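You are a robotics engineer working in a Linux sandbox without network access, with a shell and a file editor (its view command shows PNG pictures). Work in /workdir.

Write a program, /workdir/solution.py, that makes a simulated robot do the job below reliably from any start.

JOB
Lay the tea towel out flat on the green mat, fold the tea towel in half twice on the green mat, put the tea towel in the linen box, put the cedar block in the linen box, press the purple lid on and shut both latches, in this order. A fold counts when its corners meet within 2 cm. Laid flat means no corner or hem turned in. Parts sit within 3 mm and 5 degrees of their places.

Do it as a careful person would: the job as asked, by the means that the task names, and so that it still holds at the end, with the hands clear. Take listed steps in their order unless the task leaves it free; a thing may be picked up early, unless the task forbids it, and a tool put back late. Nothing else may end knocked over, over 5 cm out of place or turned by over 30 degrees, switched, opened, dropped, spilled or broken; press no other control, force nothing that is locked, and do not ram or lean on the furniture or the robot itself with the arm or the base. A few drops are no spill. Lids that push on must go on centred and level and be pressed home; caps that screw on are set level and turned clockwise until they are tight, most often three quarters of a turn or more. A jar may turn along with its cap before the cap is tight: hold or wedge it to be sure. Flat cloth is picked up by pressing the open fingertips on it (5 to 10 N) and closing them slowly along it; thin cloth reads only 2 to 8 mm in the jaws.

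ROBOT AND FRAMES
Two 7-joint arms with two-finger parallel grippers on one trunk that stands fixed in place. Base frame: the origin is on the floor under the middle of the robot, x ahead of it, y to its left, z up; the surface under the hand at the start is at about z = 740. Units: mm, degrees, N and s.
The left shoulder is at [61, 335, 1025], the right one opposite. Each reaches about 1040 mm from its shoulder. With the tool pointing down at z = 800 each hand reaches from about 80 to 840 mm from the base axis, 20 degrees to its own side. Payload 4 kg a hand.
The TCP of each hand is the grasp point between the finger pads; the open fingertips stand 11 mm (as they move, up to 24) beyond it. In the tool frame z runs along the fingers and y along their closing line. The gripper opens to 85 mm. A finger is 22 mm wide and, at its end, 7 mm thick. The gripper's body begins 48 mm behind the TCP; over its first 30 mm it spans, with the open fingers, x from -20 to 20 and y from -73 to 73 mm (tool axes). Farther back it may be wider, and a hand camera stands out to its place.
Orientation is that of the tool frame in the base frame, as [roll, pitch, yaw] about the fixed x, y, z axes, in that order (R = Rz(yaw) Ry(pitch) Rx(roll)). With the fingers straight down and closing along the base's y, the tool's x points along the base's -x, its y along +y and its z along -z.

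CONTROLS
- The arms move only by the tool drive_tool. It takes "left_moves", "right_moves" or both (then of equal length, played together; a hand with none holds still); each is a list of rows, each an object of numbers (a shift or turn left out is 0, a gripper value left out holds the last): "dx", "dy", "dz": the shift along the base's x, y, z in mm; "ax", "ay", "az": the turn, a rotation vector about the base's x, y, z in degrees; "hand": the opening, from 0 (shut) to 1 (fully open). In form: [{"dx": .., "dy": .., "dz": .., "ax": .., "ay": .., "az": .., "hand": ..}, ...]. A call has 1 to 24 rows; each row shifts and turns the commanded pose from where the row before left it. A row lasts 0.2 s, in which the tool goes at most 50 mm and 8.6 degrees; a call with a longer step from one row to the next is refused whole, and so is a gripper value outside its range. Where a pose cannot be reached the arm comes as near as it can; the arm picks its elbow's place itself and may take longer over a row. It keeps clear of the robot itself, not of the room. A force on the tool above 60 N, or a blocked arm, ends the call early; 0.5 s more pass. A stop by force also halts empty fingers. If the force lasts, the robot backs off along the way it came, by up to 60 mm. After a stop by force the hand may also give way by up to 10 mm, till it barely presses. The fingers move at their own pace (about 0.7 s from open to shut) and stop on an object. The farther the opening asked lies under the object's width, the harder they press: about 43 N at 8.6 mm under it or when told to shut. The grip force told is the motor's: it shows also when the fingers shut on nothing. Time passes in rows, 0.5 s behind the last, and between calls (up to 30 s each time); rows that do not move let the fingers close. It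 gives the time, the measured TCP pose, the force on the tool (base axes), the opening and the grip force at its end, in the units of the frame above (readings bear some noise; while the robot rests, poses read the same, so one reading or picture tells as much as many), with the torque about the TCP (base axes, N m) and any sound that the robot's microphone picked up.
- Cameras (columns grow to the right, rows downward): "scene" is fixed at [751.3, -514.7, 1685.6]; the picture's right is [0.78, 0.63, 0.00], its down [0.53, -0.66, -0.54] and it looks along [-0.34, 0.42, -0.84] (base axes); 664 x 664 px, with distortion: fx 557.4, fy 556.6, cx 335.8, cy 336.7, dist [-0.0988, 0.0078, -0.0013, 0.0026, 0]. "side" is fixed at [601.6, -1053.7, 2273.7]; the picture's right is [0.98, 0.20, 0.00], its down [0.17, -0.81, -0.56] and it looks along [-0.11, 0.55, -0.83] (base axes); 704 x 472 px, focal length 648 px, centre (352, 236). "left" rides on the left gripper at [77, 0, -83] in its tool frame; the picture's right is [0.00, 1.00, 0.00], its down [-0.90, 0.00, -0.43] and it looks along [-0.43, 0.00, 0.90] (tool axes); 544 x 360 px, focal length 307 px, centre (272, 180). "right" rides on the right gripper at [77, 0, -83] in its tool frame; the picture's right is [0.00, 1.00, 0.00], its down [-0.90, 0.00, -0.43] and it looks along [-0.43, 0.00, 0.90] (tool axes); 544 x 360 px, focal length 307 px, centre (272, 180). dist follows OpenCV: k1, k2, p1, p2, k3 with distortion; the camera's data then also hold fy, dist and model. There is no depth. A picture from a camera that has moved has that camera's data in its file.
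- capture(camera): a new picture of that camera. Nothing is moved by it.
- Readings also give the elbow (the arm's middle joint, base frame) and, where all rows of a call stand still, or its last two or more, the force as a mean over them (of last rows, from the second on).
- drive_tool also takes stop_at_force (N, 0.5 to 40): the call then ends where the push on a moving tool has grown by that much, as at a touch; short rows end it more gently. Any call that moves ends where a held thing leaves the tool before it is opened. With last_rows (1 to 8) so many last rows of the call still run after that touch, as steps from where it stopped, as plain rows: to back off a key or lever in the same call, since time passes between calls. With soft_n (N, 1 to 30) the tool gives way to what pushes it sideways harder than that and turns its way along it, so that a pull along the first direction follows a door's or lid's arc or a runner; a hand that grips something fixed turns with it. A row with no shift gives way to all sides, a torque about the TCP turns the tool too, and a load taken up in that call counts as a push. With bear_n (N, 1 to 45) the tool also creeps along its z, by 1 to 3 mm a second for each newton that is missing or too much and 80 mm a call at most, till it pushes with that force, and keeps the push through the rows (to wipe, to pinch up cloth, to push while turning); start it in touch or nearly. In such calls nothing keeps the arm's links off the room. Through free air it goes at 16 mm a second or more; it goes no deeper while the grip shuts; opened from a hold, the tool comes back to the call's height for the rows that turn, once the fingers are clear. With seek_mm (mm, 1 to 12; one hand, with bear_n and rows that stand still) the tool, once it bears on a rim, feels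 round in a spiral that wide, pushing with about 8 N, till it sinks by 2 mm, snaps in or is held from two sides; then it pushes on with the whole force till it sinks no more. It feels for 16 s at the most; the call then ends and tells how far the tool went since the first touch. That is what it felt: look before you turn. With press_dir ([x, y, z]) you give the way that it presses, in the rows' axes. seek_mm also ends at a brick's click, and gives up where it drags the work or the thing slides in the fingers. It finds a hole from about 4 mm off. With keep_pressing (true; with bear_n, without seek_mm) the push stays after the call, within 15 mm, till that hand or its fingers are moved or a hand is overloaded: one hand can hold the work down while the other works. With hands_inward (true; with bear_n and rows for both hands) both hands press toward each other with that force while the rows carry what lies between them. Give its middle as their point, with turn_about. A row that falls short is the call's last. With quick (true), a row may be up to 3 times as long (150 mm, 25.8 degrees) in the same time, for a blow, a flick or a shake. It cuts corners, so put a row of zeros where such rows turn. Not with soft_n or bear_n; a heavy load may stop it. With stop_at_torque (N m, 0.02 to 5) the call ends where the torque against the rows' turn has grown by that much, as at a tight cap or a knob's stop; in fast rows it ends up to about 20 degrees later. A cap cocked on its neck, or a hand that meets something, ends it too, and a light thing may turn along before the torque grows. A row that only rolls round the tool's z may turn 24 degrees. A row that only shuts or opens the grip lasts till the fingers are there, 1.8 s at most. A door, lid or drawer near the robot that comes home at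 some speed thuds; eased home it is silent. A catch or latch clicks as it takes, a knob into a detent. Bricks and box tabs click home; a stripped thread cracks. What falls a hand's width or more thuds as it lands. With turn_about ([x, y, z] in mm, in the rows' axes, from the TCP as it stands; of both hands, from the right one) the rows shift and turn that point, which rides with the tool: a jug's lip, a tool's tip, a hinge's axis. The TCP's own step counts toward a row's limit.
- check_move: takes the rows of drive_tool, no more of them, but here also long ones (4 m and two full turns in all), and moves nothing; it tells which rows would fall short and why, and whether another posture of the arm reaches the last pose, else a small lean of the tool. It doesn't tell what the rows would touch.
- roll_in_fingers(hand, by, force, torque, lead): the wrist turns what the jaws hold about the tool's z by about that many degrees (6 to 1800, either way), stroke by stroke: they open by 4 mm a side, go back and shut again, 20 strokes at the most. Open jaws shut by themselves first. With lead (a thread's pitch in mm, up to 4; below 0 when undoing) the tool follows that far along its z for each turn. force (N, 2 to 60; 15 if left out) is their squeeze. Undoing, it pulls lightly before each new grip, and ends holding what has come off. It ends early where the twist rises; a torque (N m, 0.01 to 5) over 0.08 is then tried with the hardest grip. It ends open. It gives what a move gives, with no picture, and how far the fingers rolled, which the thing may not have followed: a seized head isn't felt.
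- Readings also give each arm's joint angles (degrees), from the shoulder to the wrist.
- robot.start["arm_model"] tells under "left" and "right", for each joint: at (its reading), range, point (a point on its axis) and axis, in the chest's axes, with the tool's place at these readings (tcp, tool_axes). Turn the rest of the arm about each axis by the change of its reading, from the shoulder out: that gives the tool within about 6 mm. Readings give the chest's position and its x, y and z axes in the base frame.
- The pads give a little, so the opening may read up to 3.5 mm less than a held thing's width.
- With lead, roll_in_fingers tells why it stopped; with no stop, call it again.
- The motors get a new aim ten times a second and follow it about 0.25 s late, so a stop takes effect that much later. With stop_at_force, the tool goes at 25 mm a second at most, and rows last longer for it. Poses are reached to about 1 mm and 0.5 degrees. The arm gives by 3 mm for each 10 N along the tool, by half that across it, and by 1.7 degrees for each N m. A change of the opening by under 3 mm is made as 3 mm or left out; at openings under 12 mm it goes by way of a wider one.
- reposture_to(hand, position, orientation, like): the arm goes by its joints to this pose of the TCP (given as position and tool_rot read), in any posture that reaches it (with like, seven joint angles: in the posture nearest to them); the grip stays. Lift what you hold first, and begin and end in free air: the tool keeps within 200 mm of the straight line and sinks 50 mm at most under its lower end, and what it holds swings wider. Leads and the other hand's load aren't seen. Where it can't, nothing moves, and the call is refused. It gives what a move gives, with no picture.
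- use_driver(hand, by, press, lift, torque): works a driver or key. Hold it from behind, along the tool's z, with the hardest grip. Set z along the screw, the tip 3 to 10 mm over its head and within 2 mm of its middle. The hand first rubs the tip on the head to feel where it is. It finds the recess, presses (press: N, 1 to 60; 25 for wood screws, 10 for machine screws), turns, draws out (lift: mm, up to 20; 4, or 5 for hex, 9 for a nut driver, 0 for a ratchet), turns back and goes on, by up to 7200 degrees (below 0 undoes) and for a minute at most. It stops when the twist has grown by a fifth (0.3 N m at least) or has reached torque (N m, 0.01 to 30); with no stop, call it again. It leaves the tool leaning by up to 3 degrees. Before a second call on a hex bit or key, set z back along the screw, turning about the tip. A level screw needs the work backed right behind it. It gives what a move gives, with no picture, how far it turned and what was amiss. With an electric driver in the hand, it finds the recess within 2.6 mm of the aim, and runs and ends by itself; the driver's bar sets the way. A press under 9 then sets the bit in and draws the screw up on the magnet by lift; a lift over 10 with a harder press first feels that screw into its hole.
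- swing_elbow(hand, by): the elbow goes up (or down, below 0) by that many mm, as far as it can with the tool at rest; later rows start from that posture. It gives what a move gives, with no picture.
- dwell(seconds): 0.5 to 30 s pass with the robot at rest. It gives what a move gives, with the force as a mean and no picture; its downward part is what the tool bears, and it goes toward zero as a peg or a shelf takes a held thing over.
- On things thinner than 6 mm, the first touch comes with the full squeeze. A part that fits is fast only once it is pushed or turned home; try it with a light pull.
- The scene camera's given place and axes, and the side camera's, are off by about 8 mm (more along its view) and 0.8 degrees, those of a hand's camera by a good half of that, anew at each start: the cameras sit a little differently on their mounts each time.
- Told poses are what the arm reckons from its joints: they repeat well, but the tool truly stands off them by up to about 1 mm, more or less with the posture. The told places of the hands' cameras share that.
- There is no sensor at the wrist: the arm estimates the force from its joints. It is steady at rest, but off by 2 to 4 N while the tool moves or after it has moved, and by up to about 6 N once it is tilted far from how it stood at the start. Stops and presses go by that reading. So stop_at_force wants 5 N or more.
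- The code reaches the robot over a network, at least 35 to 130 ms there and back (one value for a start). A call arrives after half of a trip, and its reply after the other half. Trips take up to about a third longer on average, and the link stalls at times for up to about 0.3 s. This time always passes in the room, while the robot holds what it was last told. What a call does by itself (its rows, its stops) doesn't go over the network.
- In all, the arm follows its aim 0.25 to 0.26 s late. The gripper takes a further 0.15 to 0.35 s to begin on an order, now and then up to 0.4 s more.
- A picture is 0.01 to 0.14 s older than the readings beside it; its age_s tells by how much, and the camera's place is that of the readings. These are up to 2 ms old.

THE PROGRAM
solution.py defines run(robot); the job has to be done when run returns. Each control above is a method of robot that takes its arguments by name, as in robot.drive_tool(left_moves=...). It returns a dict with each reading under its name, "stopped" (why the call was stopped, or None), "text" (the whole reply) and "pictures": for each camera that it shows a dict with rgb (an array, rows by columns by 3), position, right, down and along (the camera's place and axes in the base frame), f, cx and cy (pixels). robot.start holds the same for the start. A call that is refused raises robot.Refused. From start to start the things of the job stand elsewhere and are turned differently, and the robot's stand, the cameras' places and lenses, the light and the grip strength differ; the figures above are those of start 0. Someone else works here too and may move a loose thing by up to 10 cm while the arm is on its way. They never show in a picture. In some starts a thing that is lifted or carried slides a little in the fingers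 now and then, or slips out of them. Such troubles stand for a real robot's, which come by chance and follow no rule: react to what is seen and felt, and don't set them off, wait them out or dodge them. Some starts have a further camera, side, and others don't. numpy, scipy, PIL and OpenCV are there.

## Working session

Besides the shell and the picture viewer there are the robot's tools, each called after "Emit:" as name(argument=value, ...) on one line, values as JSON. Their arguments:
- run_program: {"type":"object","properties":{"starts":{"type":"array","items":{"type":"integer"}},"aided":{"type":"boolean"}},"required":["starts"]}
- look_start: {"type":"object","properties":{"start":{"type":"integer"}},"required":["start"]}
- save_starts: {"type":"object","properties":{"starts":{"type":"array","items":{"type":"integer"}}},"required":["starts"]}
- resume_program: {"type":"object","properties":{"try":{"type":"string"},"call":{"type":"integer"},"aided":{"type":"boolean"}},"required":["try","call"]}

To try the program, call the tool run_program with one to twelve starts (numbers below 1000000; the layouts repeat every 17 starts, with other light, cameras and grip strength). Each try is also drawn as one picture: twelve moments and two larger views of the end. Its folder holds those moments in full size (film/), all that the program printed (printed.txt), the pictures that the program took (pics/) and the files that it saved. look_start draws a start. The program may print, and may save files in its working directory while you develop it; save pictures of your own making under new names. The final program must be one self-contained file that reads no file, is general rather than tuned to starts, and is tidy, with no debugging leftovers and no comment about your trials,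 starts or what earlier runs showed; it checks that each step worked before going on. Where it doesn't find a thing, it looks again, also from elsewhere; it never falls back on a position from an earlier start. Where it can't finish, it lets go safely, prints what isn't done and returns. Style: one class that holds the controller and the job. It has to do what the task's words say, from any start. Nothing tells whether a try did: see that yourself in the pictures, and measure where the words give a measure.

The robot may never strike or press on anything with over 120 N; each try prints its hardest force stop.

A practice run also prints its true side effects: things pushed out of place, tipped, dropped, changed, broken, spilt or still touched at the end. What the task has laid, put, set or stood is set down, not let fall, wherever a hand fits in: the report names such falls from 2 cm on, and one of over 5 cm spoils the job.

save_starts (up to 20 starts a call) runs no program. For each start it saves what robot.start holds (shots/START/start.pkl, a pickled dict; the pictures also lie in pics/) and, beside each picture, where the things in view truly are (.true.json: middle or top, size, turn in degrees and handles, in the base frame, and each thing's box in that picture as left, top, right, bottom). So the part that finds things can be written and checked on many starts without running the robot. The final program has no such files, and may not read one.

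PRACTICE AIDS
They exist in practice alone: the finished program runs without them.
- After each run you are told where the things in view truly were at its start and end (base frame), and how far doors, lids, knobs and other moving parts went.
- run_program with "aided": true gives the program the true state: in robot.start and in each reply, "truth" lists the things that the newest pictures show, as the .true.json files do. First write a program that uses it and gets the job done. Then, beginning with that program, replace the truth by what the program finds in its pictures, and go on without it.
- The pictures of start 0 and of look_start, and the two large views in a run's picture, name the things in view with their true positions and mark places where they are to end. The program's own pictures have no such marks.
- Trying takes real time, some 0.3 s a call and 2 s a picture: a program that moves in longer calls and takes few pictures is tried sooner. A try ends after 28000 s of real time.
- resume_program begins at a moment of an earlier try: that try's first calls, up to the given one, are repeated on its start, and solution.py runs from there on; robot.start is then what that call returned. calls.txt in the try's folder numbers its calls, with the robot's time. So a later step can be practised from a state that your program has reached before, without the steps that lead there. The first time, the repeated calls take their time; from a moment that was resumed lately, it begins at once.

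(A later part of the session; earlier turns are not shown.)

```bash
cd /workdir && cat src/40_towelsee.py src/50_cloth.py
```

```text
    # ---------------------------------------------------------------- seeing the towel

    def over_mat(self, xy, margin=0.0):
        return np.all(np.abs(self.mat_coordinates(xy)) < self.mat_size / 2 - margin, axis=-1)

    def see_towel(self, picture, middle, half, z=MAT_Z + 2):
        """The towel in a picture, as a dict of its maps, outline, area, tips and bare corners; None if it isn't there."""
        xy = self.grid(middle, half)
        tone, seen = self.sample(picture, xy, z)
        stripe = self.shows('stripe', tone) & seen
        pale = np.abs(tone[..., 1] + 0.015) < 0.135
        cloth = np.where(self.over_mat(xy, 4), pale, self.shows('linen', cv2.GaussianBlur(tone, (0, 0), 1.2)) | stripe) & seen
        cloth = cv2.morphologyEx(cloth.astype(np.uint8), cv2.MORPH_CLOSE, cv2.getStructuringElement(cv2.MORPH_ELLIPSE, (9, 9)))
        parts = [part for part in self.blobs(cloth) if part.sum() > 3000 and (part & stripe).sum() > 150]
        if not parts:
            return None
        cloth = ndimage.binary_fill_holes(parts[0])
        outline = max(cv2.findContours(cloth.astype(np.uint8), cv2.RETR_EXTERNAL, cv2.CHAIN_APPROX_NONE)[0], key=len)[:, 0, ::-1]
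        seen[[0, -1]] = seen[:, [0, -1]] = False
        to_stripe = ndimage.distance_transform_edt(~ndimage.binary_opening(stripe & cloth, np.ones((2, 2))))
        towel = dict(xy=xy, tone=tone, cloth=cloth, area=float(cloth.sum()), middle=xy[cloth].mean(0), outline=xy[tuple(outline.T)],
                     to_stripe=to_stripe[tuple(outline.T)], hidden=ndimage.distance_transform_edt(seen)[tuple(outline.T)] < 4)
        towel['tips'] = self.tips(towel)
        towel['corners'] = self.see_corners(picture, middle, half, z)
        return towel

    def tips(self, towel):
        """The sharp points of the outline, best first. Each has its place, the way into the cloth
        and a score that is high where it looks like a corner: white, at a hem's width from the stripes."""
        line = ndimage.gaussian_filter1d(towel['outline'], 1.5, axis=0, mode='wrap')
        run = np.r_[0, np.cumsum(np.linalg.norm(np.diff(line, axis=0, append=line[:1]), axis=1))]

        def along(distance):
            return np.column_stack([np.interp(run[:-1] + distance, run[:-1], line[:, k], period=run[-1]) for k in (0, 1)])

        ahead, behind = along(24) - line, along(-24) - line
        turning = np.sign(np.sum(line[:, 0] * np.roll(line[:, 1], -1) - line[:, 1] * np.roll(line[:, 0], -1)))
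        angle = np.degrees(turning * (np.arctan2(*behind.T[::-1]) - np.arctan2(*ahead.T[::-1]))) % 360
        sharpest = (angle == ndimage.minimum_filter1d(angle, 31, mode='wrap')) & (angle < 148) & ~towel['hidden']
        found = []
        for k in np.flatnonzero(sharpest):
            score = np.interp(angle[k], (100, 140), (1, 0)) * np.interp(towel['to_stripe'][k], (5, 20, 33, 50), (0.3, 1, 1, 0.1))
            found.append(dict(place=line[k], inward=unit(unit(ahead[k]) + unit(behind[k])), score=score))
        return sorted(found, key=lambda tip: -tip['score'])

    def see_corners(self, picture, middle, half, z):
        """The corners that lie flat and bare, best first. Each has its place, the ways of its long and its short
        edge, and a score. They are told by their pattern: a square of linen, and the stripes that end beside it."""
        xy = self.grid(middle, half)
        tone, seen = self.sample(picture, xy, z)
        warm, green = tone[..., 0], tone[..., 1]
        to_stripe = ndimage.distance_transform_edt(~ndimage.binary_opening(self.shows('stripe', tone) & seen, np.ones((2, 2))))
        maps = np.dstack([np.clip(warm, -0.04, 0.13), np.clip((-warm - np.abs(green)) / 0.45, 0, 1), seen])
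        maps = cv2.GaussianBlur(maps.astype(np.float32), (0, 0), 1.3)

        def match(places, angle, turn):
            def mean(longs, shorts):
                offsets = np.array([toward(angle) * u + toward(angle + turn) * v for u in longs for v in shorts])
                at = (places[:, None] + offsets - xy[0, 0])[..., ::-1].astype(np.float32)
                return cv2.remap(maps, at, None, cv2.INTER_LINEAR).mean(1).T

            hem, bars = (4, 10, 16, 22), (29, 41, 45, 49)
            strips = np.array([[mean([depth], hem), mean(hem, [depth])] for depth in (11, 3, -3, -11)])
            steps = (strips[:2, :, 0].min(0) - strips[2:, :, 0].max(0)) * (strips[2, :, 2] > 0.9)
            stripes = mean(bars, (5, 11, 17))[1] - mean(bars[:3], [-8])[1] - 2 * mean((8, 19), (5, 17))[1]
            return (8 * steps.min(0) + 2 * steps.mean(0)) * np.maximum(stripes, 0) / (1 + self.over_mat(places, -5))

        def best_fits(places, angles, turns):
            ways = list(itertools.product(angles, turns))
            scores = np.array([match(places, *way) for way in ways])
            return scores.max(0), [ways[k] for k in scores.argmax(0)]

        places, found = xy[::3, ::3][np.abs(to_stripe[::3, ::3] - 28) < 10], []
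        if len(places):
            scores, ways = best_fits(places, range(0, 360, 10), (90, -90))
            while scores.max() > 0.12 and len(found) < 5:
                k = scores.argmax()
                near = self.grid(places[k], (3, 3), 0.5).reshape(-1, 2)
                fine, fine_ways = best_fits(near, ways[k][0] + np.arange(-8, 9, 2), ways[k][1:])
                angle, turn = fine_ways[fine.argmax()]
                found.append(dict(place=near[fine.argmax()], long=toward(angle), short=toward(angle + turn), score=fine.max()))
                scores[np.linalg.norm(places - places[k], axis=1) < 25] = 0
        return sorted((corner for corner in found if corner['score'] > 0.2), key=lambda corner: -corner['score'])

    def middle_line(self, towel, near, angle, reach=120):
        """A point on the thin line that runs through `near` or close by, and the line's heading."""
        warm = np.clip(towel['tone'][..., 0], -0.4, 0.2)
        depth = ((cv2.GaussianBlur(warm, (0, 0), 4) - warm) * ndimage.binary_erosion(towel['cloth'], iterations=6)).astype(np.float32)

        def strength(shift, turn):
            points = near + np.array([[x, shift] for x in range(-reach, reach + 1, 3)]) @ turn2(angle + turn).T
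            return ndimage.map_coordinates(depth, (points - towel['xy'][0, 0]).T, order=1).sum()

        shift, turn = max(itertools.product(np.arange(-15, 15.1, 0.5), np.arange(-8, 8.1, 0.5)), key=lambda fit: strength(*fit))
        return near + toward(angle + turn + 90) * shift, angle + turn

    @staticmethod
    def cloth_ends(towel, point, angle):
        """Where a line through the point leaves the cloth, backward and forward."""
        points = point + np.arange(-300, 300, 0.5)[:, None] * toward(angle)
        inside = points[ndimage.map_coordinates(towel['cloth'].astype(float), (points - towel['xy'][0, 0]).T, order=1) > 0.5]
        return inside[[0, -1]] if len(inside) else np.array([point, point])

    def spot_towel(self, picture, near=None):
        """The middle of the blue stripes that lie between pale cloth, or None."""
        xy = self.grid(self.mat[:2] + [150, 0], (380, 520), 2) if near is None else self.grid(near[:2], (220, 220), 2)
        tone, seen = self.sample(picture, xy, TABLE_Z + 20)
        pale = (np.abs(tone[..., 0]) < 0.2) & (np.abs(tone[..., 1]) < 0.08) & (tone[..., 2] > -1) & seen
        between = ndimage.binary_closing(pale, np.ones((5, 5)), iterations=6)
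        stripes = self.shows('stripe', tone) & between
        votes = cv2.GaussianBlur(stripes.astype(np.float32), (0, 0), 35)
        if votes.max() < 0.012:
            return None
        points = xy[stripes & (np.linalg.norm(xy - xy[np.unravel_index(votes.argmax(), votes.shape)], axis=-1) < 210)]
        return np.percentile(points, [5, 95], axis=0).mean(0)

    # ---------------------------------------------------------------- handling cloth

    def plan_pinch(self, hand, xy, closing, swing=0.0, slants=(0, 15, -15, 30, -30)):
        """The pose at which the open fingertips stand round xy and close along the heading `closing`, with room in
        the wrist to turn on by `swing`, or None. It leans only across that line, so that both fingers touch."""
        if self.beside_box_wall(xy):
            return None
        z = (MAT_Z if self.over_mat(xy) else TABLE_Z) + 2
        plans = []
        for slant, quarter in itertools.product(slants, (90, -90)):
            yaw = closing + slant + quarter
            wound = max(abs(self.winding(hand, xy, yaw) + turn) for turn in (0, swing))
            lean = self.least_lean(hand, np.r_[xy, z + 30], toward(yaw), 24)
            if lean is not None and wound < 160:
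                tip = np.r_[xy + unit(lean) * min(6, norm(lean)), z + 0.19 * norm(lean)]
                plans.append((abs(slant) + norm(lean) + 0.05 * wound, self.at_tip(hand, tip, yaw, lean, PINCH_WIDTH)))
        return min(plans, key=lambda plan: plan[0])[1] if plans else None

    def beside_box_wall(self, xy):
        """Whether a hand that comes down there would push the box."""
        box = self.places['box']
        return abs(np.max(np.abs((xy - box[:2]) @ turn2(box[2])) - np.array(BOX_SIZE) / 2)) < 48

    def plan_corner(self, hand, corner, goal):
        """The pose that pinches a corner, closing along its long edge, and the yaw with which the hand
        then has that edge run along the heading `goal`; None if the hand can't do that."""
        swing = wrap(goal - heading(corner['long']))
        pose = self.plan_pinch(hand, corner['place'] + corner['long'] * 27 + corner['short'] * 12, heading(corner['long']), swing)
        return None if pose is None else (pose, pose[3] + swing)

    def plan_tip(self, hand, tip, goal):
        """The same for a bunched tip, taken between the fingers; `goal` is the heading for the way into the cloth."""
        swing = wrap(goal - heading(tip['inward']))
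        pose = self.plan_pinch(hand, tip['place'] + tip['inward'] * 24, heading(tip['inward']) + 90, swing)
        return None if pose is None else (pose, pose[3] + swing)

    def hover(self, poses):
        """Takes the hands, opened for a pinch, over their poses."""
        self.send({hand: self.above(hand, pose, 105) for hand, pose in poses.items()}, opening=PINCH_WIDTH)

    def corners_below(self, hand, place, half):
        return self.see_corners(self.shoot(hand), place, (half, half), MAT_Z + 2 * self.over_mat(place))

    @staticmethod
    def same_corner(corner, found, within):
        """The one of the corners found that lies like the given one, or None."""
        return next((new for new in found if norm(new['place'] - corner['place']) < within
                     and min(new['long'] @ corner['long'], new['short'] @ corner['short']) > 0.7), None)

    def corner_again(self, hand, corner, within):
        """The same corner as the hovering hand sees it now, or else as it was seen before."""
        return self.same_corner(corner, self.corners_below(hand, corner['place'], within + 60), within) or corner

    def press(self, hands, force, rows=7):
        self.drive({hand: [{}] * rows for hand in hands}, bear_n=force, press_dir=[0, 0, -1])

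    def shut(self, hands):
        """Waits till the shutting fingers squeeze."""
        for _ in range(5):
            if min(self.now[hand + '_gripper_force'] for hand in hands) < 15:
                self.drive({hand: [{'hand': 0}] for hand in hands})

    def pinch(self, poses):
        """Presses the open fingertips on the cloth, shuts them slowly along it and lifts them a little;
        tells whether all hands hold it."""
        self.move({hand: shifted(pose, dz=6) for hand, pose in poses.items()}, opening=PINCH_WIDTH, step=25)
        self.press(poses, 7)
        widths = [*np.arange(PINCH_WIDTH, 12, -6), 0]
        rows = [{'dx': 0.3 * (-1) ** k, 'dz': finger_length(b) - finger_length(a), 'hand': float(b / 85)}
                for k, (a, b) in enumerate(zip(widths, widths[1:]))]
        self.drive({hand: rows + [{}] * 3 for hand in poses})
        self.shut(poses)
        self.trace('pinched', poses)
        self.lift(poses, 15, step=8)
        self.trace('lifted', poses)
        return all(map(self.holds_cloth, poses))

    def pinch_firmly(self, poses, inward):
        """Pinches; a hand that comes up empty tries again, farther along its way into the cloth."""
        for depth in (0, 7, 14):
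            if self.pinch({hand: shifted(pose, *inward[hand] * depth) for hand, pose in poses.items()}):
                return True
            poses = {hand: pose for hand, pose in poses.items() if not self.holds_cloth(hand)}
            self.lift(poses, 10)
            self.grip(poses, PINCH_WIDTH)
        return False

    def plan_sweep(self, hand, edge, inward, rise, stance):
        """Poses, each with its opening, in which the inner finger rests on the cloth, `rise` higher than the outer
        one, while that slides over the mat and gathers the edge with all its layers. The hand has about the yaw
        of `stance`, and that part of its lean which lies along the edge."""
        yaw = stance[0] + wrap(heading(inward) + 90 - stance[0], 180)
        along = toward(yaw)
        across = self.least_lean(hand, np.r_[edge + inward * 15, MAT_Z + 24], along, 24, along * (along @ stance[1:]))
        if across is None:
            raise Unfinished("the towel's edge is out of reach")
        way, spare = [], 9 * (rise > 1)
        for opening in (*np.arange(SWEEP_WIDTH + spare, 12, -6), 0):
            inner = SWEEP_WIDTH - 4 + np.interp(opening, (6, 27), (0, spare))
            tip = np.r_[edge + inward * (inner - max(opening, 6) / 2), MAT_Z + 3 + rise / 2 + 0.19 * norm(across)]
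            lean = across + inward * math.degrees(math.asin(rise / (max(opening, 14) + 7)))
            way.append((self.at_tip(hand, tip, yaw, lean, opening), opening))
        return way

    def sweep(self, ways):
        """Moves hands and fingers through such ways."""
        self.drive({hand: [dict(self.row(a, b), hand=float(opening / 85)) for (a, _), (b, opening) in zip(way, way[1:])] + [{}] * 3
                    for hand, way in ways.items()})
        for hand, way in ways.items():
            if abs(self.opening(hand) - way[-1][1]) > 13:
                self.grip([hand], way[-1][1])

    def gather_edge(self, edges, inward, rise):
        """Sweeps up the edge over which the hands hover, and lifts it. A hand that sees a layer stay on the mat
        sets its part back and sweeps again. Tells whether all layers came."""
        todo = list(edges)
        for depth in (0, 5, -3):
            ways = {hand: self.plan_sweep(hand, edges[hand] + inward[hand] * depth, inward[hand], rise, self.pose(hand)[3:])
                    for hand in todo}
            self.move({hand: shifted(way[0][0], dz=15) for hand, way in ways.items()}, step=25,
                      opening={hand: way[0][1] for hand, way in ways.items()})
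            self.move({hand: shifted(way[0][0], dz=-3) for hand, way in ways.items()}, step=6)
            self.press(ways, 9, 5)
            self.sweep(ways)
            self.trace('swept', ways)
            self.move({hand: [shifted(way[-1][0], *inward[hand] * on, z) for on, z in ((10, 28), (32, 58))]
                       for hand, way in ways.items()}, step=14)
            todo = [hand for hand in todo if not self.holds_cloth(hand) or rise > 1 and self.layer_left(hand, edges[hand], inward[hand])]
            if not todo:
                return True
            self.say('LAYER LEFT', todo, [self.opening(hand) for hand in todo])
            self.move({hand: [shifted(ways[hand][-1][0], *inward[hand] * on, z) for on, z in ((10, 28), (0, 3))] for hand in todo}, step=14)
            self.sweep({hand: ways[hand][::-1] for hand in todo})
        return False

    def layer_left(self, hand, edge, inward):
        """Whether cloth still lies where the lifted edge was."""
        xy = edge + self.grid((23, 0), (18, 70)) @ turn2(heading(inward)).T
        tone, seen = self.sample(self.shoot(hand), xy, MAT_Z + 5)
        covered = np.sum(seen & ~self.shows('mat', tone) & self.over_mat(xy, 5))
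        self.say('covered', hand, covered)
        return covered > 400

    def unroll_hem(self, outward, length):
        """Lets go of a hem that lies rolled on top. The fingers open ahead only, and the rear one strokes the roll outward."""
        self.grip(SIDE, 13)
        steps = [(5, 22), (5, 30)] + [((length - 10) / 4, 30)] * 4
        self.drive({hand: [{'dx': float(outward[0] * on), 'dy': float(outward[1] * on), 'dz': -0.5, 'hand': width / 85}
                           for on, width in steps] for hand in SIDE})
        self.peek('sprung')
        self.move({hand: self.above(hand, self.pose(hand), 110) for hand in SIDE}, step=25)

    def holds_cloth(self, hand):
        return 0.6 < self.opening(hand) < 24 and self.now[hand + '_gripper_force'] > 2

    def span(self):
        return norm(self.pose('left')[:2] - self.pose('right')[:2])

    def draw_taut(self, longest):
        """Moves the hands apart till the cloth between them pulls, and returns their span."""
        way = unit(self.pose('left')[:2] - self.pose('right')[:2]) * max(1.0, longest - self.span()) / 2
        self.move({hand: shifted(self.pose(hand), *(side * way)) for hand, side in SIDE.items()}, step=4, stop_at_force=4)
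        self.trace('taut')
        return self.span()

    def holding(self, hand, tip, yaw, lean=0.0):
        """The pose that has the shut fingertips at `tip`, with the wrist wound to that yaw, and as near to
        that lean as the arm's reach allows."""
        lean = self.least_lean(hand, np.add(tip, [0, 0, finger_length(0)]), base=lean)
        if lean is None:
            raise Unfinished('a place is out of reach')
        return np.r_[tip - finger_length(0) * tool_axes(yaw, lean)[:, 2], yaw, lean]

    def stations(self, yaws, line, course, origin, splay=None):
        """The poses of hands that carry cloth along a course. A station is x, y, z from the origin (an x, y and
        heading); the left fingertips stand off it by half of `line`, the right ones by as much the other way.
        With `splay`, the wrists lean apart by so many degrees."""
        line = turn2(origin[2]) @ line
        return {hand: [self.holding(hand, np.r_[origin[:2] + turn2(origin[2]) @ [x, y] + SIDE[hand] * line / 2, MAT_Z + z],
                                    yaw, -SIDE[hand] * unit(line) * splay[hand] if splay else 0.0)
                       for x, y, z in course] for hand, yaw in yaws.items()}

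    def follow(self, ways, step):
        """Carries cloth through poses; hands that fall short go on from where they are. Tells whether they came
        to the end with the cloth."""
        for _ in range(4):
            arrived = self.move(ways, step=step)
            if arrived or not all(map(self.holds_cloth, ways)):
                break
            hand, way = next(iter(ways.items()))
            place = self.pose(hand)[:3]
            detours = [norm(place - a[:3]) + norm(place - b[:3]) - norm(a[:3] - b[:3]) for a, b in zip(way, way[1:])]
            ahead = int(np.argmin(detours)) + 1 if detours and min(detours) < 15 else 0
            ways = {hand: way[ahead:] for hand, way in ways.items()}
        return arrived and all(map(self.holds_cloth, ways))

    def carry(self, yaws, line, course, step=35):
        """Carries cloth along a course over the mat."""
        return self.follow(self.stations(yaws, line, course, self.mat), step)

    def release(self, hands, width=24):
        self.grip(hands, width)
        self.move({hand: self.above(hand, self.pose(hand), 90) for hand in hands}, step=25)

    def put_down(self):
        """Sets down on the mat whatever cloth the hands hold, and takes them away."""
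        hands = [hand for hand in SIDE if self.holds_cloth(hand)]
        self.say('put down', hands)
        if len(hands) == 1 and self.pose(hands[0])[2] > MAT_Z + 70:
            hand, side = hands[0], SIDE[hands[0]]
            self.send({other(hand): self.rest_pose(other(hand))})
            self.carry({hand: self.pose(hand)[3]}, (0, 0), [(0, -side * 60, self.pose(hand)[2] - MAT_Z - 24), (0, side * 150, 25)])
        elif hands:
            self.travel({hand: shifted(self.pose(hand), dz=min(0.0, MAT_Z + 50 - self.pose(hand)[2])) for hand in hands})
        self.release(hands or list(SIDE), PINCH_WIDTH)
```

```bash
cd /workdir && cat src/52_spread.py
```

```text
    # ---------------------------------------------------------------- laying the towel out

    def spread_towel(self, towel):
        """Works on the towel till it is seen to lie flat on the mat, and returns its frame."""
        turns, tried = 0, set()
        for _ in range(40):
            frame = towel and self.towel_frame(towel)
            if towel is None or towel['area'] < 12000:
                self.fetch_towel()
            elif frame and frame['flat']:
                self.say('STEP FLAT')
                return frame
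            elif self.tired(): pass
            elif frame and frame['share'] > 0.96 and frame['cut'] and 'iron' not in tried:
                self.iron_corners(frame['cut'])
                tried.add('iron')
            elif frame and frame['share'] > 0.95 and frame['dent'] < 10 and frame['lack'] < 20 and not frame['cut'] and 'pull' not in tried:
                self.pull_edge(frame)
                tried.add('pull')
            elif frame and (turns == 0 or turns < 4 and norm(frame['places'][0] - frame['places'][3]) > TOWEL_SIZE[0] - 22):
                self.turn_over(frame)
                turns, tried = turns + 1, set()
            else:
                self.unfurl_from(towel['corners'] + towel['tips'])
                turns, tried = 0, set()
            towel = self.look_at_mat()
        raise Unfinished('the tea towel is not laid flat')

    def look_at_mat(self):
        self.go({'left': self.view_pose('left', self.on_mat(-34, 0), 500, 180)}, opening=85)
        return self.see_towel(self.shoot('left'), self.mat[:2], (230, 290))

    def fetch_towel(self):
        """Finds the towel where it lies off the mat, and starts on it."""
        heap = self.find('tea towel', self.spot_towel, 400, 180)
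        box = self.places.get('box')
        if box is not None and norm(heap - box[:2]) < 150:
            place = box[:2] + np.clip(heap - box[:2], (-50, -30), (50, 30))
            self.unfurl_from([dict(place=place + [0, 24], inward=toward(-90))])
            return
        corners = self.see_corners(self.last_picture, heap, (190, 210), TABLE_Z + 2)
        if not corners:
            corners = self.see_corners(self.look_at('left', heap + [0, 90], 280, 150), heap, (190, 210), TABLE_Z + 2)
        corners.sort(key=lambda corner: -corner['score'] - corner['place'][1] / 500)
        self.say('heap', heap, [(np.round(c['place']).tolist(), round(float(c['score']), 2)) for c in corners])
        self.unfurl_from(corners + [dict(place=heap + toward(way) * 55, inward=-toward(way)) for way in (180, 135)])

    def plan_start(self, end):
        """The hand for a corner or a tip by which the towel is first lifted, and its plan; None if neither can take it."""
        first = 'left' if self.mat_coordinates(end['place'])[1] > -90 else 'right'
        for hand in (first, other(first)):
            along = self.mat[2] - SIDE[hand] * 90
            plan = self.plan_corner(hand, end, along) if 'long' in end else self.plan_tip(hand, end, along + 35)
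            if plan:
                return hand, *plan
        return None

    def unfurl_from(self, ends):
        """Takes the towel by the first of these corners and tips that a hand can reach, and unfurls it. A corner has
        to show again from close by; else those that do show from there come first."""
        for _ in range(10):
            if not ends:
                return
            end, *ends = ends
            plan = self.plan_start(end)
            if plan and 'long' in end:
                self.send({other(plan[0]): self.rest_pose(other(plan[0]))})
                self.hover({plan[0]: plan[1]})
                found = self.corners_below(plan[0], end['place'], 190)
                corner = self.same_corner(end, found, 130) or (end if 'close' in end else None)
                self.say('corner', end['place'], heading(end['long']), corner and corner['place'])
                if corner is None:
                    ends = [dict(new, close=True) for new in found if new['score'] > 0.3] + ends
                end, plan = corner, corner and self.plan_start(corner)
            if plan:
                hand, pose, yaw = plan
                twist = np.sign(wrap(heading(end['short']) - heading(end['long']))) if 'long' in end else 1
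                self.send({other(hand): self.rest_pose(other(hand))})
                self.hover({hand: pose})
                if not (self.pinch_firmly({hand: pose}, {hand: unit(pose[:2] - end['place'])}) and self.unfurl(hand, yaw, twist)):
                    self.put_down()
                return

    def unfurl(self, hand, yaw, twist):
        """With one corner in the hand, the other hand takes the opposite corner from the end of the towel's train.
        Laid down by that diagonal, the towel shows the corner at the end of the long edge, and is laid flat by that
        edge. `twist` is 1 where the corner's short edge runs to the left of its long one, else -1."""
        side, helper = SIDE[hand], other(hand)
        along, trail = self.mat[2] - side * 90, side * twist
        yaws = {hand: yaw - 35 * twist}
        self.move({hand: self.above(hand, self.pose(hand), 140)}, step=25)
        train = [(60, -side * 60, 420), (20, -side * 150, 500), (20, -side * 115, 470), (20, side * 280, 190)]
        if not (self.holds_cloth(hand) and self.carry(yaws, (0, 0), train)):
            return False
        self.trace('train')

        towel = self.look_beside(helper, self.on_mat(30, -side * 20))
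        if towel is None:
            return False
        cloth = towel['xy'][towel['cloth']]
        end = cloth[np.argmax(cloth @ toward(along))]
        near, far = (cloth[np.linalg.norm(cloth - end, axis=1) < reach].mean(0) for reach in (35, 70))
        inward = unit(far - end)
        plan = self.plan_tip(helper, dict(place=near - inward * 22, inward=inward), along + 180)
        if plan is None or norm(near - self.pose(hand)[:2]) < 200:
            return False
        self.hover({helper: plan[0]})
        if not self.pinch_firmly({helper: plan[0]}, {helper: inward}):
            return False
        yaws[helper] = plan[1]
        if not self.carry(yaws, (0, min(self.span(), 380)), [(20, 70 * side, 230), (trail * -150, 20, 290)]):
            return False
        line = (0, self.draw_taut(440) - 6)
        self.peek('diagonal')
        if not self.carry(yaws, line, [(trail * x, 20, z) for x, z in ((-170, 270), (-145, 225), (-40, 145), (70, 65), (135, 25))]):
            return False
        self.release([helper], PINCH_WIDTH)

        expected = self.on_mat(trail * -10, 20 - side * (280 - line[1] / 2))
        towel = self.look_beside(helper, expected)
        ends = [] if towel is None else [corner for corner in towel['corners'] if corner['long'] @ toward(along) < -0.4] + towel['tips']
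        ends = [end for end in ends if 280 < norm(end['place'] - self.pose(hand)[:2]) < 400 and norm(end['place'] - expected[:2]) < 130]
        self.say('ends', expected, [(np.round(e['place']).tolist(), 'long' in e) for e in ends])
        plan = self.plan_end(helper, ends[0], along + 180, trail) if ends else None
        if plan is None:
            return False
        self.hover({helper: plan[0]})
        if 'long' in ends[0]:
            plan = self.plan_corner(helper, self.corner_again(helper, ends[0], 40), along + 180) or plan
        if not self.pinch_firmly({helper: plan[0]}, {helper: unit(plan[0][:2] - ends[0]['place'])}):
            return False
        self.move({hand: self.above(hand, self.pose(hand), 70) for hand in SIDE}, step=25)
        return self.lay_out({hand: yaw, helper: plan[1]}, 290, 350, 263)

    def look_beside(self, hand, place):
        """Looks at the mat round a place while the other hand goes on holding the towel."""
        self.send({hand: self.view_pose(hand, np.r_[place[:2], MAT_Z], 320, SIDE[hand] * 180)}, opening={hand: 85})
        return self.see_towel(self.shoot(hand), place[:2], (170, 230))

    def plan_end(self, hand, end, goal, trail):
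        """Plans the pinch of a corner or a tip at the end of a long edge, which is to run along the heading `goal`."""
        if 'long' in end:
            return self.plan_corner(hand, end, goal)
        return self.plan_tip(hand, end, goal + 45 * trail * SIDE[hand])

    def lay_out(self, yaws, slack, taut, drop):
        """Hangs the towel by its long edge, `drop` long, over the mat's near side, draws that edge taut and drags
        the towel down toward the far side. Tells whether the hands held it to the end."""
        if not self.carry(yaws, (0, min(self.span() - 8, slack)), [(x, 0, drop + 55) for x in (-90, -150)]):
            return False
        line = (0, self.draw_taut(taut) - 3)
        if not (self.carry(yaws, line, [(-195, 0, drop + 37), (-172, 0, drop + 3), (drop - 171, 0, 44)])
                and self.carry(yaws, line, [(drop - 149, 0, 24), (drop - 140, 0, 8)], step=12)):
            return False
        self.unroll_hem(toward(self.mat[2]), 282 - drop if drop < 250 else 20)
        return True

    def turn_over(self, frame):
        """Takes a towel that lies about open by its near edge and lays it out the other side up."""
        ends = dict(left=frame['corners'][0], right=frame['corners'][3])
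        self.say('TURN', -1, [(np.round(e['place']).tolist(), round(float(e['score']), 2)) for e in ends.values()])
        yaws = {hand: side * 90 + self.mat[2] for hand, side in SIDE.items()}
        self.hover({hand: self.plan_sweep(hand, end['place'] + end['long'] * 12, end['short'], 1, (yaws[hand], 0, 0))[0][0]
                    for hand, end in ends.items()})
        ends = {hand: self.corner_again(hand, end, 15) for hand, end in ends.items()}
        edges = {hand: end['place'] + end['long'] * 12 for hand, end in ends.items()}
        self.say('KIND', 3)
        if not (self.gather_edge(edges, {hand: end['short'] for hand, end in ends.items()}, 1) and self.lay_out(yaws, 355, 380, 235)):
            self.put_down()

    def towel_frame(self, towel):
        """For a towel that lies about open on the mat: its corners (near left, far left, far right, near right),
        with a score of 0 for those that don't lie bare, and how far the outline is drawn in between them."""
        outline = towel['outline'][~towel['hidden']]
        _, angle, size = self.rectangle(outline)
        axes = turn2(wrap(angle - 90, 180)).T
        if towel['area'] < 0.7 * np.prod(TOWEL_SIZE) or np.abs(size - TOWEL_SIZE).max() > 70:
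            return None
        corners = []
        for signs in np.array([[-1, 1], [1, 1], [1, -1], [-1, -1]]):
            short, long = -signs[:, None] * axes
            tip = outline[np.argmin(outline @ (long + short))]
            near = outline[np.linalg.norm(outline - tip, axis=1) < 26]
            corner = dict(place=(near @ short).min() * short + (near @ long).min() * long, long=long, short=short, score=0)
            corners.append(next((bare for bare in towel['corners'] if norm(bare['place'] - tip) < 9 and bare['long'] @ long > 0.7), corner))
        places = np.array([corner['place'] for corner in corners])
        dent = max(cv2.pointPolygonTest(places.astype(np.float32), tuple(map(float, point)), True) for point in outline[::4])
        lack = np.max(np.tile(TOWEL_SIZE[::-1], 2) - np.linalg.norm(places - np.roll(places, -1, 0), axis=1))
        share = towel['area'] / np.prod(TOWEL_SIZE)
        corners = [dict(corner, gap=np.linalg.norm(outline - corner['place'], axis=1).min()) for corner in corners]
        cut = [corner for corner in corners if corner['gap'] > 4.6]
        flat = lack < 9 and dent < 8 and share > 0.99 and not cut and self.over_mat(places, 2).all()
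        self.say('frame', np.round(places).tolist(), 'dent', dent, 'lack', lack, 'bare', np.array([c['score'] for c in corners]) * 10, 'share', share * 100, 'gaps', np.array([c['gap'] for c in corners]))
        return dict(corners=corners, places=places, towel=towel, share=share, dent=dent, lack=lack, cut=cut, flat=flat)

    def iron_corners(self, corners):
        """Strokes corners that stand up or lie turned over on top outward with the shut fingertips, and presses them down."""
        for corner in corners:
            out = -unit(corner['long'] + corner['short'])
            hand = 'left' if self.mat_coordinates(corner['place'])[1] > 0 else 'right'
            yaw = SIDE[hand] * 180 + wrap(heading(out) + 90, 180)
            reach = 2 * min(corner['gap'], 30) + 20
            way = [self.holding(hand, np.r_[corner['place'] - out * inset, MAT_Z + z], yaw) for inset, z in ((reach, 50), (reach, 5), (7, 5))]
            self.say('IRON', hand, corner['place'], corner['gap'])
            self.go({hand: way[0]}, opening={hand: 0})
            self.move({hand: way[1]}, step=20)
            self.move({hand: way[2]}, step=8)
            self.press([hand], 6, 3)
            self.lift([hand], 60, step=30)

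    def pull_edge(self, frame):
        """Draws wrinkles out: the shut fingertips press on the long edge that lags more behind its place,
        each where its half of that edge lags most, and slide it there."""
        places, out = self.mat_coordinates(frame['places']), TOWEL_SIZE[1] / 2 + 10
        ends = dict(left=places[:2, 1].min(), right=places[2:, 1].max())
        plans = []
        for way in (1, -1):
            spots = {}
            for hand, side in SIDE.items():
                edge = [(self.mat_coordinates(self.cloth_ends(frame['towel'], self.on_mat(0, ends[hand] - side * inset)[:2], self.mat[2])[int(way > 0)]), bonus)
                        for inset, bonus in ((15, 0), (45, 2), (80, 4), (110, 1))]
                spots[hand] = min(edge, key=lambda spot: way * spot[0][0] - spot[1])[0]
            plans.append((sum(out - way * x for x, _ in spots.values()), way, spots))
        _, way, spots = max(plans, key=lambda plan: plan[0])
        middle = places[:, 1].mean()
        spare = np.clip(TOWEL_SIZE[0] - np.ptp(places[[1, 2] if way > 0 else [0, 3], 1]), 0, 30)
        poses = {hand: self.holding(hand, self.on_mat(x - way * 9, y, 9), SIDE[hand] * 270) for hand, (x, y) in spots.items()}
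        shifts = {hand: turn2(self.mat[2]) @ [way * max(4, out - way * x), np.clip(middle, -10, 10) - middle + SIDE[hand] * spare / 2]
                  for hand, (x, y) in spots.items()}
        self.say('PULL', way, *spots.values(), *shifts.values())
        self.slide(poses, shifts)

    def slide(self, poses, shifts):
        """Presses the shut fingertips on the cloth, and moves them on by the shifts."""
        self.send({hand: self.above(hand, pose, 60) for hand, pose in poses.items()}, opening=0)
        self.move(poses, step=25)
        self.press(poses, 5)
        self.trace('pressed')
        count = math.ceil(max(map(norm, shifts.values())) / 8)
        self.drive({hand: [{'dx': float(dx) / count, 'dy': float(dy) / count}] * count + [{}] for hand, (dx, dy) in shifts.items()},
                   bear_n=5, press_dir=[0, 0, -1])
        self.trace('pulled')
        self.lift(poses, 60, step=30)
```

```bash
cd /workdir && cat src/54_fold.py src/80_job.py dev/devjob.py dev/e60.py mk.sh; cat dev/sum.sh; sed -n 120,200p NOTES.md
```

```text
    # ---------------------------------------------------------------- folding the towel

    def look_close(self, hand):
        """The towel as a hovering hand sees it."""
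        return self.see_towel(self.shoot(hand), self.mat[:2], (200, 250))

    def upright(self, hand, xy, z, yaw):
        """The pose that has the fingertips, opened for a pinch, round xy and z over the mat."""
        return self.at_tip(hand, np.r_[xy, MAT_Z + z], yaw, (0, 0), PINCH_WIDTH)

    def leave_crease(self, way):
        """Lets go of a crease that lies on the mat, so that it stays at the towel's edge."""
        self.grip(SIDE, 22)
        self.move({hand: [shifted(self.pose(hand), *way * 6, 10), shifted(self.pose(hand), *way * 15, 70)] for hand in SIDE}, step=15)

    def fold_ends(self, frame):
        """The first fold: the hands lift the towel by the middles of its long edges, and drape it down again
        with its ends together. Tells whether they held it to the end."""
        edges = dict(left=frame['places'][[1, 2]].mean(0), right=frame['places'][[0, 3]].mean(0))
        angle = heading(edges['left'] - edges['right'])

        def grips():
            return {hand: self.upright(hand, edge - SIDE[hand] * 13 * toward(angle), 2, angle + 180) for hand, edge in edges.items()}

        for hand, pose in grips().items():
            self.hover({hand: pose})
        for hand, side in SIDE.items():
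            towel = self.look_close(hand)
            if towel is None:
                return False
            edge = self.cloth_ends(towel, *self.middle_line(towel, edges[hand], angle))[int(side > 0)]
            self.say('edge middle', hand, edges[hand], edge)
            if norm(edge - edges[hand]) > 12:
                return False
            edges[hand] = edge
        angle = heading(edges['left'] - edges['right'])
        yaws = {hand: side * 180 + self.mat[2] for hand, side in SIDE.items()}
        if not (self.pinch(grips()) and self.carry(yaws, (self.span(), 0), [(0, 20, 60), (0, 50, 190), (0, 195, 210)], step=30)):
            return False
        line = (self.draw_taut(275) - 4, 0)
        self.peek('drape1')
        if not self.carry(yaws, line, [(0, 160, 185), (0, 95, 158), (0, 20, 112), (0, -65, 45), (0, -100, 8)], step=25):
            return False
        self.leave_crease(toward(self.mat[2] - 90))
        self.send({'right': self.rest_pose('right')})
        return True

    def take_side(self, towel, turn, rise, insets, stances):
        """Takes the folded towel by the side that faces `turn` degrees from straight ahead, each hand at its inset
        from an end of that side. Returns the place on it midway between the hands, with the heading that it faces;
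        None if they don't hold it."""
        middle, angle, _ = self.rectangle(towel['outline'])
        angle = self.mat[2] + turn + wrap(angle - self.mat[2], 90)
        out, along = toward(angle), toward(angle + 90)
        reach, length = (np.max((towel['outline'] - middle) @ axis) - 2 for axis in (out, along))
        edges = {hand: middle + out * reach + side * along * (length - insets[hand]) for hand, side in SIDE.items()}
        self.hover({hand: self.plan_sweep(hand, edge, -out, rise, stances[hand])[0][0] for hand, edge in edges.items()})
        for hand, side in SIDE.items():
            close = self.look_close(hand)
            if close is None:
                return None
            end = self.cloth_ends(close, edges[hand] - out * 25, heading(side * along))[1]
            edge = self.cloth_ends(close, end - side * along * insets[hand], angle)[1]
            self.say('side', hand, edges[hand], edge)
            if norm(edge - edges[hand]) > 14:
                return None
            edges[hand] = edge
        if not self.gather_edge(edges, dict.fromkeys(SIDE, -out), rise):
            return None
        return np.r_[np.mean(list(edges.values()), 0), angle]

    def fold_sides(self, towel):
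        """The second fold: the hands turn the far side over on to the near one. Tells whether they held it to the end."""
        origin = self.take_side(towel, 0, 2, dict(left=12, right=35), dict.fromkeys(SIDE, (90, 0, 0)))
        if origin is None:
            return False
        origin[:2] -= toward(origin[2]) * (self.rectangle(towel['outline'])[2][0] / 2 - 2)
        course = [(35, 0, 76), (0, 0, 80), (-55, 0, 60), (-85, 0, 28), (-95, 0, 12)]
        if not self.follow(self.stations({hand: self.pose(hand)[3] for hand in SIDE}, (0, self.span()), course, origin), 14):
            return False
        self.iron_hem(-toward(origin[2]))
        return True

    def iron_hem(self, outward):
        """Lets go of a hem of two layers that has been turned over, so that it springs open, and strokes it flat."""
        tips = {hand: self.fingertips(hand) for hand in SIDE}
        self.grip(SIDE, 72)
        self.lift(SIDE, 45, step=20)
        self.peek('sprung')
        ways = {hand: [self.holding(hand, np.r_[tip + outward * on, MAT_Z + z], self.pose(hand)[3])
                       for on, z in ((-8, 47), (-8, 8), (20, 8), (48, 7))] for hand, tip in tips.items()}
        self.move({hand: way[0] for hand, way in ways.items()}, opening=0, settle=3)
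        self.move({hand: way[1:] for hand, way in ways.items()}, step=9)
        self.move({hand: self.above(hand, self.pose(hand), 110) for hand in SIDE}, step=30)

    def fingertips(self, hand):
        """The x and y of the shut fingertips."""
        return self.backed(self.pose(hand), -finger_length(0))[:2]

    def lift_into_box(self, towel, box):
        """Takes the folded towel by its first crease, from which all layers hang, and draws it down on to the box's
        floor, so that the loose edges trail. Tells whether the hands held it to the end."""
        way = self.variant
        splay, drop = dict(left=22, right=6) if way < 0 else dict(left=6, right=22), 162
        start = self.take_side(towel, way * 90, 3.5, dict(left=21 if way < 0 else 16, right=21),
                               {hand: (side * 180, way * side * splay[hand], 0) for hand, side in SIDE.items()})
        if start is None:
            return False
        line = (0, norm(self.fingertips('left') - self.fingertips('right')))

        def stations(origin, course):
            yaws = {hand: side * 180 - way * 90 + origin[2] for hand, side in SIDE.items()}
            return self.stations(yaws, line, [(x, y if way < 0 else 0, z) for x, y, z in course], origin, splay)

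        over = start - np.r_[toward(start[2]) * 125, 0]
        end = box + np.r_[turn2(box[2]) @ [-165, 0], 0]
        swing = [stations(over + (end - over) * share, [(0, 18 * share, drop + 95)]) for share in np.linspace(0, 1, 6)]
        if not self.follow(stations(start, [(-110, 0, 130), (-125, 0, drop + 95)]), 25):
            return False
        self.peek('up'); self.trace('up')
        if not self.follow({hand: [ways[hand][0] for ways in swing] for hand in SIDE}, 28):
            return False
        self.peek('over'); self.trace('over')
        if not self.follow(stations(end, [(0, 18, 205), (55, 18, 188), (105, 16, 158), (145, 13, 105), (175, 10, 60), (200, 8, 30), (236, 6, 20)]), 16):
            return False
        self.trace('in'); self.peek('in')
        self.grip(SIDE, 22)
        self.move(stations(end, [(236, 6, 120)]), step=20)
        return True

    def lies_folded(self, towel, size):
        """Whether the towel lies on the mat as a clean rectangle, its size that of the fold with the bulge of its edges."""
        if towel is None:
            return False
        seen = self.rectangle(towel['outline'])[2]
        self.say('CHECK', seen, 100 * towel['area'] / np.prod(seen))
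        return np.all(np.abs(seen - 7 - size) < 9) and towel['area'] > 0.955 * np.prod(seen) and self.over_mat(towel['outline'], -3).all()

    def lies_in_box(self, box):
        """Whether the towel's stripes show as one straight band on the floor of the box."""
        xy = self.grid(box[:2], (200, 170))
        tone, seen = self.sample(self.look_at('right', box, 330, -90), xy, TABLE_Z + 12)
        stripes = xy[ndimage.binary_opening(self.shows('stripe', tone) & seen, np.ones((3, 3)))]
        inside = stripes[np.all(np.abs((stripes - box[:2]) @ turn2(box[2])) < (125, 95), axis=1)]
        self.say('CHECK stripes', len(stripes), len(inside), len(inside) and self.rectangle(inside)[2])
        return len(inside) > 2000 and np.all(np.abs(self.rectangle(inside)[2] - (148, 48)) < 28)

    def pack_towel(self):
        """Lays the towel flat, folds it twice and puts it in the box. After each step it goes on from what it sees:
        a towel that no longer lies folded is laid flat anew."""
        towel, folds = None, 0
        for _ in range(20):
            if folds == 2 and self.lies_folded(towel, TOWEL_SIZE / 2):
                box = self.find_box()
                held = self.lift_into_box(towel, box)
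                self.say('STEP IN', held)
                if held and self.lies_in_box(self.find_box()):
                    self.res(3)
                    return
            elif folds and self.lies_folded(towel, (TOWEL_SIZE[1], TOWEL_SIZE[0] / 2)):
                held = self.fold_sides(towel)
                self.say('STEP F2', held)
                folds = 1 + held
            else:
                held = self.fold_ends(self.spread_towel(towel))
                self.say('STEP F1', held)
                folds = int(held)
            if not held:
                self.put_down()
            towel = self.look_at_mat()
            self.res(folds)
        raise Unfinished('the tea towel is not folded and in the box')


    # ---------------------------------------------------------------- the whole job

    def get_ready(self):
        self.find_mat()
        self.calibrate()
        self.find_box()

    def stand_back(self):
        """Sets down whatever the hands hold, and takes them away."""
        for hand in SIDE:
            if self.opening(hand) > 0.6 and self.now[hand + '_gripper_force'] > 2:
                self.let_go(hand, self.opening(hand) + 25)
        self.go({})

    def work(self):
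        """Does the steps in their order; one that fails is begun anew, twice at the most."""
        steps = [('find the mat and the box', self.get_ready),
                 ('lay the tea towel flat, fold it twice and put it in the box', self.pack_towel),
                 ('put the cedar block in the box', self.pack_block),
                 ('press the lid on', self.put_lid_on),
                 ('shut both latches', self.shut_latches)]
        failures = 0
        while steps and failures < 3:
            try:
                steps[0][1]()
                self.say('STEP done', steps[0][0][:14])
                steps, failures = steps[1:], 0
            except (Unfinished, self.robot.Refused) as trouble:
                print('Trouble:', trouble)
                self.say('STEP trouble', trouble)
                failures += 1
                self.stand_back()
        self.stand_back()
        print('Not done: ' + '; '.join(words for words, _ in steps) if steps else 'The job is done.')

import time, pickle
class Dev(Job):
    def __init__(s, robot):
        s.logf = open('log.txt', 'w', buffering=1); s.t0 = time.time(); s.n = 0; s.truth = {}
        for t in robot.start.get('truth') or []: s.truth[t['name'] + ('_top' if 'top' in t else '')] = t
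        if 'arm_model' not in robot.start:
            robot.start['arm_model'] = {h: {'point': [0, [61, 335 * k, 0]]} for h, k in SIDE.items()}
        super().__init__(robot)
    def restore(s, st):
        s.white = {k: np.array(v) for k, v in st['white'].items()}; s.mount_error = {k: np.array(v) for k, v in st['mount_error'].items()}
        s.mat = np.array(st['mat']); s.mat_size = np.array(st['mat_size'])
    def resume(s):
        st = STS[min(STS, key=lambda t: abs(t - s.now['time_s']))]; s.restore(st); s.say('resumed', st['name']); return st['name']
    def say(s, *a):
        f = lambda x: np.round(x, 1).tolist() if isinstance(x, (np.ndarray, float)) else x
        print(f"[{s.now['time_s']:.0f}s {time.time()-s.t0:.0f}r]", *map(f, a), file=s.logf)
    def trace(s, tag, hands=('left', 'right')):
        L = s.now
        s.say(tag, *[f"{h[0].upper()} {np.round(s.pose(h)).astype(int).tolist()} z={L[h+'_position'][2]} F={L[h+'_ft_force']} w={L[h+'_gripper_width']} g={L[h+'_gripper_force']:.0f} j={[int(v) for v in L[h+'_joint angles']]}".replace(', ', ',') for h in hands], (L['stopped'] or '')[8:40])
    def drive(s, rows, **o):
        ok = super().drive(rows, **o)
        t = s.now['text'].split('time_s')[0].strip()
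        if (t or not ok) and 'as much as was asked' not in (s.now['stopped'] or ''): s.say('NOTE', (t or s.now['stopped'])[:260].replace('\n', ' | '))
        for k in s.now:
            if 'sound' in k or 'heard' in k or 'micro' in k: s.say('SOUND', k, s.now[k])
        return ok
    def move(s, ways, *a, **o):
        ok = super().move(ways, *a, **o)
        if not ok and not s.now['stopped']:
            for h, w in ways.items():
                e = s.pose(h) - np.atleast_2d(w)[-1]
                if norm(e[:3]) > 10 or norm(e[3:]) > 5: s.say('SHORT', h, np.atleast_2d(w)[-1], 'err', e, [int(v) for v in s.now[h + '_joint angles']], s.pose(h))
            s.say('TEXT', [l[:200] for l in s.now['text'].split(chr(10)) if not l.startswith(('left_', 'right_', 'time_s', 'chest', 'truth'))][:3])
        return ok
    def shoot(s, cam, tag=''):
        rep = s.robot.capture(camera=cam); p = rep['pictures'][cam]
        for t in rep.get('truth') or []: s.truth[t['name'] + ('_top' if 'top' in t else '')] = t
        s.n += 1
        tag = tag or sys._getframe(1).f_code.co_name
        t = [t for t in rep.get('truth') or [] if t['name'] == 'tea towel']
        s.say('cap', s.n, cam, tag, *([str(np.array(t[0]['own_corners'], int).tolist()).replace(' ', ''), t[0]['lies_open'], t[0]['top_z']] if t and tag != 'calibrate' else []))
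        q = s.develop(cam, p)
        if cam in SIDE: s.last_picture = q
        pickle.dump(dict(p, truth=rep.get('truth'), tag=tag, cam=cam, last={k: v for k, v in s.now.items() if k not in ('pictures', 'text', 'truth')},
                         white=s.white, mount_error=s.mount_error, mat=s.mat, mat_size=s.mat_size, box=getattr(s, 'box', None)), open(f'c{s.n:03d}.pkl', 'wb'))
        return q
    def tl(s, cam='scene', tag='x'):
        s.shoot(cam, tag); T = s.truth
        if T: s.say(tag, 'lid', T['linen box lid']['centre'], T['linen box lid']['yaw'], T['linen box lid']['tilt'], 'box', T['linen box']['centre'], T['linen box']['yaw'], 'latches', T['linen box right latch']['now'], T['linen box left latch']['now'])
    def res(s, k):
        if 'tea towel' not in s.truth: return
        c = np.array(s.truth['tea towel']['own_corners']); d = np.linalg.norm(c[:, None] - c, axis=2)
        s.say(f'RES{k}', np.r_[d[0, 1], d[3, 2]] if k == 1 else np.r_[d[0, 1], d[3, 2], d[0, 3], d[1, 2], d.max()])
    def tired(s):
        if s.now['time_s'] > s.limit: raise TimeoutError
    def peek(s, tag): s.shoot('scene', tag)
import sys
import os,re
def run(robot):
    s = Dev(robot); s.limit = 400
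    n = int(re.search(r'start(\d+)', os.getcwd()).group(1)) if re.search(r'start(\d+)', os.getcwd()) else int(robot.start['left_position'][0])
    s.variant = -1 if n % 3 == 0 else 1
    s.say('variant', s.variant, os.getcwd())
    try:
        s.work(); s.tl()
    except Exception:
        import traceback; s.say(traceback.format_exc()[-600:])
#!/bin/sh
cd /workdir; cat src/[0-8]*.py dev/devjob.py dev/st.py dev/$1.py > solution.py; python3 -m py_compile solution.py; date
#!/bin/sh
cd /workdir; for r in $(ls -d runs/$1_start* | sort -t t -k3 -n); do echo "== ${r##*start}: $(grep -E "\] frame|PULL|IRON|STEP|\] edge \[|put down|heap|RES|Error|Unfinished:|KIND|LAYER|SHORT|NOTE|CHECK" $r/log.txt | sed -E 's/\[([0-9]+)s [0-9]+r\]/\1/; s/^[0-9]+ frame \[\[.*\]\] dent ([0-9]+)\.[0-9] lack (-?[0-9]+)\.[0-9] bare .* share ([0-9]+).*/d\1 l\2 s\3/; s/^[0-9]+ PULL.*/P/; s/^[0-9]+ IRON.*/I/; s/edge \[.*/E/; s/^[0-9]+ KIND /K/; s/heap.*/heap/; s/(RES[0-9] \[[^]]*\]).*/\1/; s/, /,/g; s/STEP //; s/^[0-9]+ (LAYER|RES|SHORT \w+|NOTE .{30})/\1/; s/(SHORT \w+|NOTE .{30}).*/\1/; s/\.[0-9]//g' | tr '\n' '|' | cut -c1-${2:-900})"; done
```

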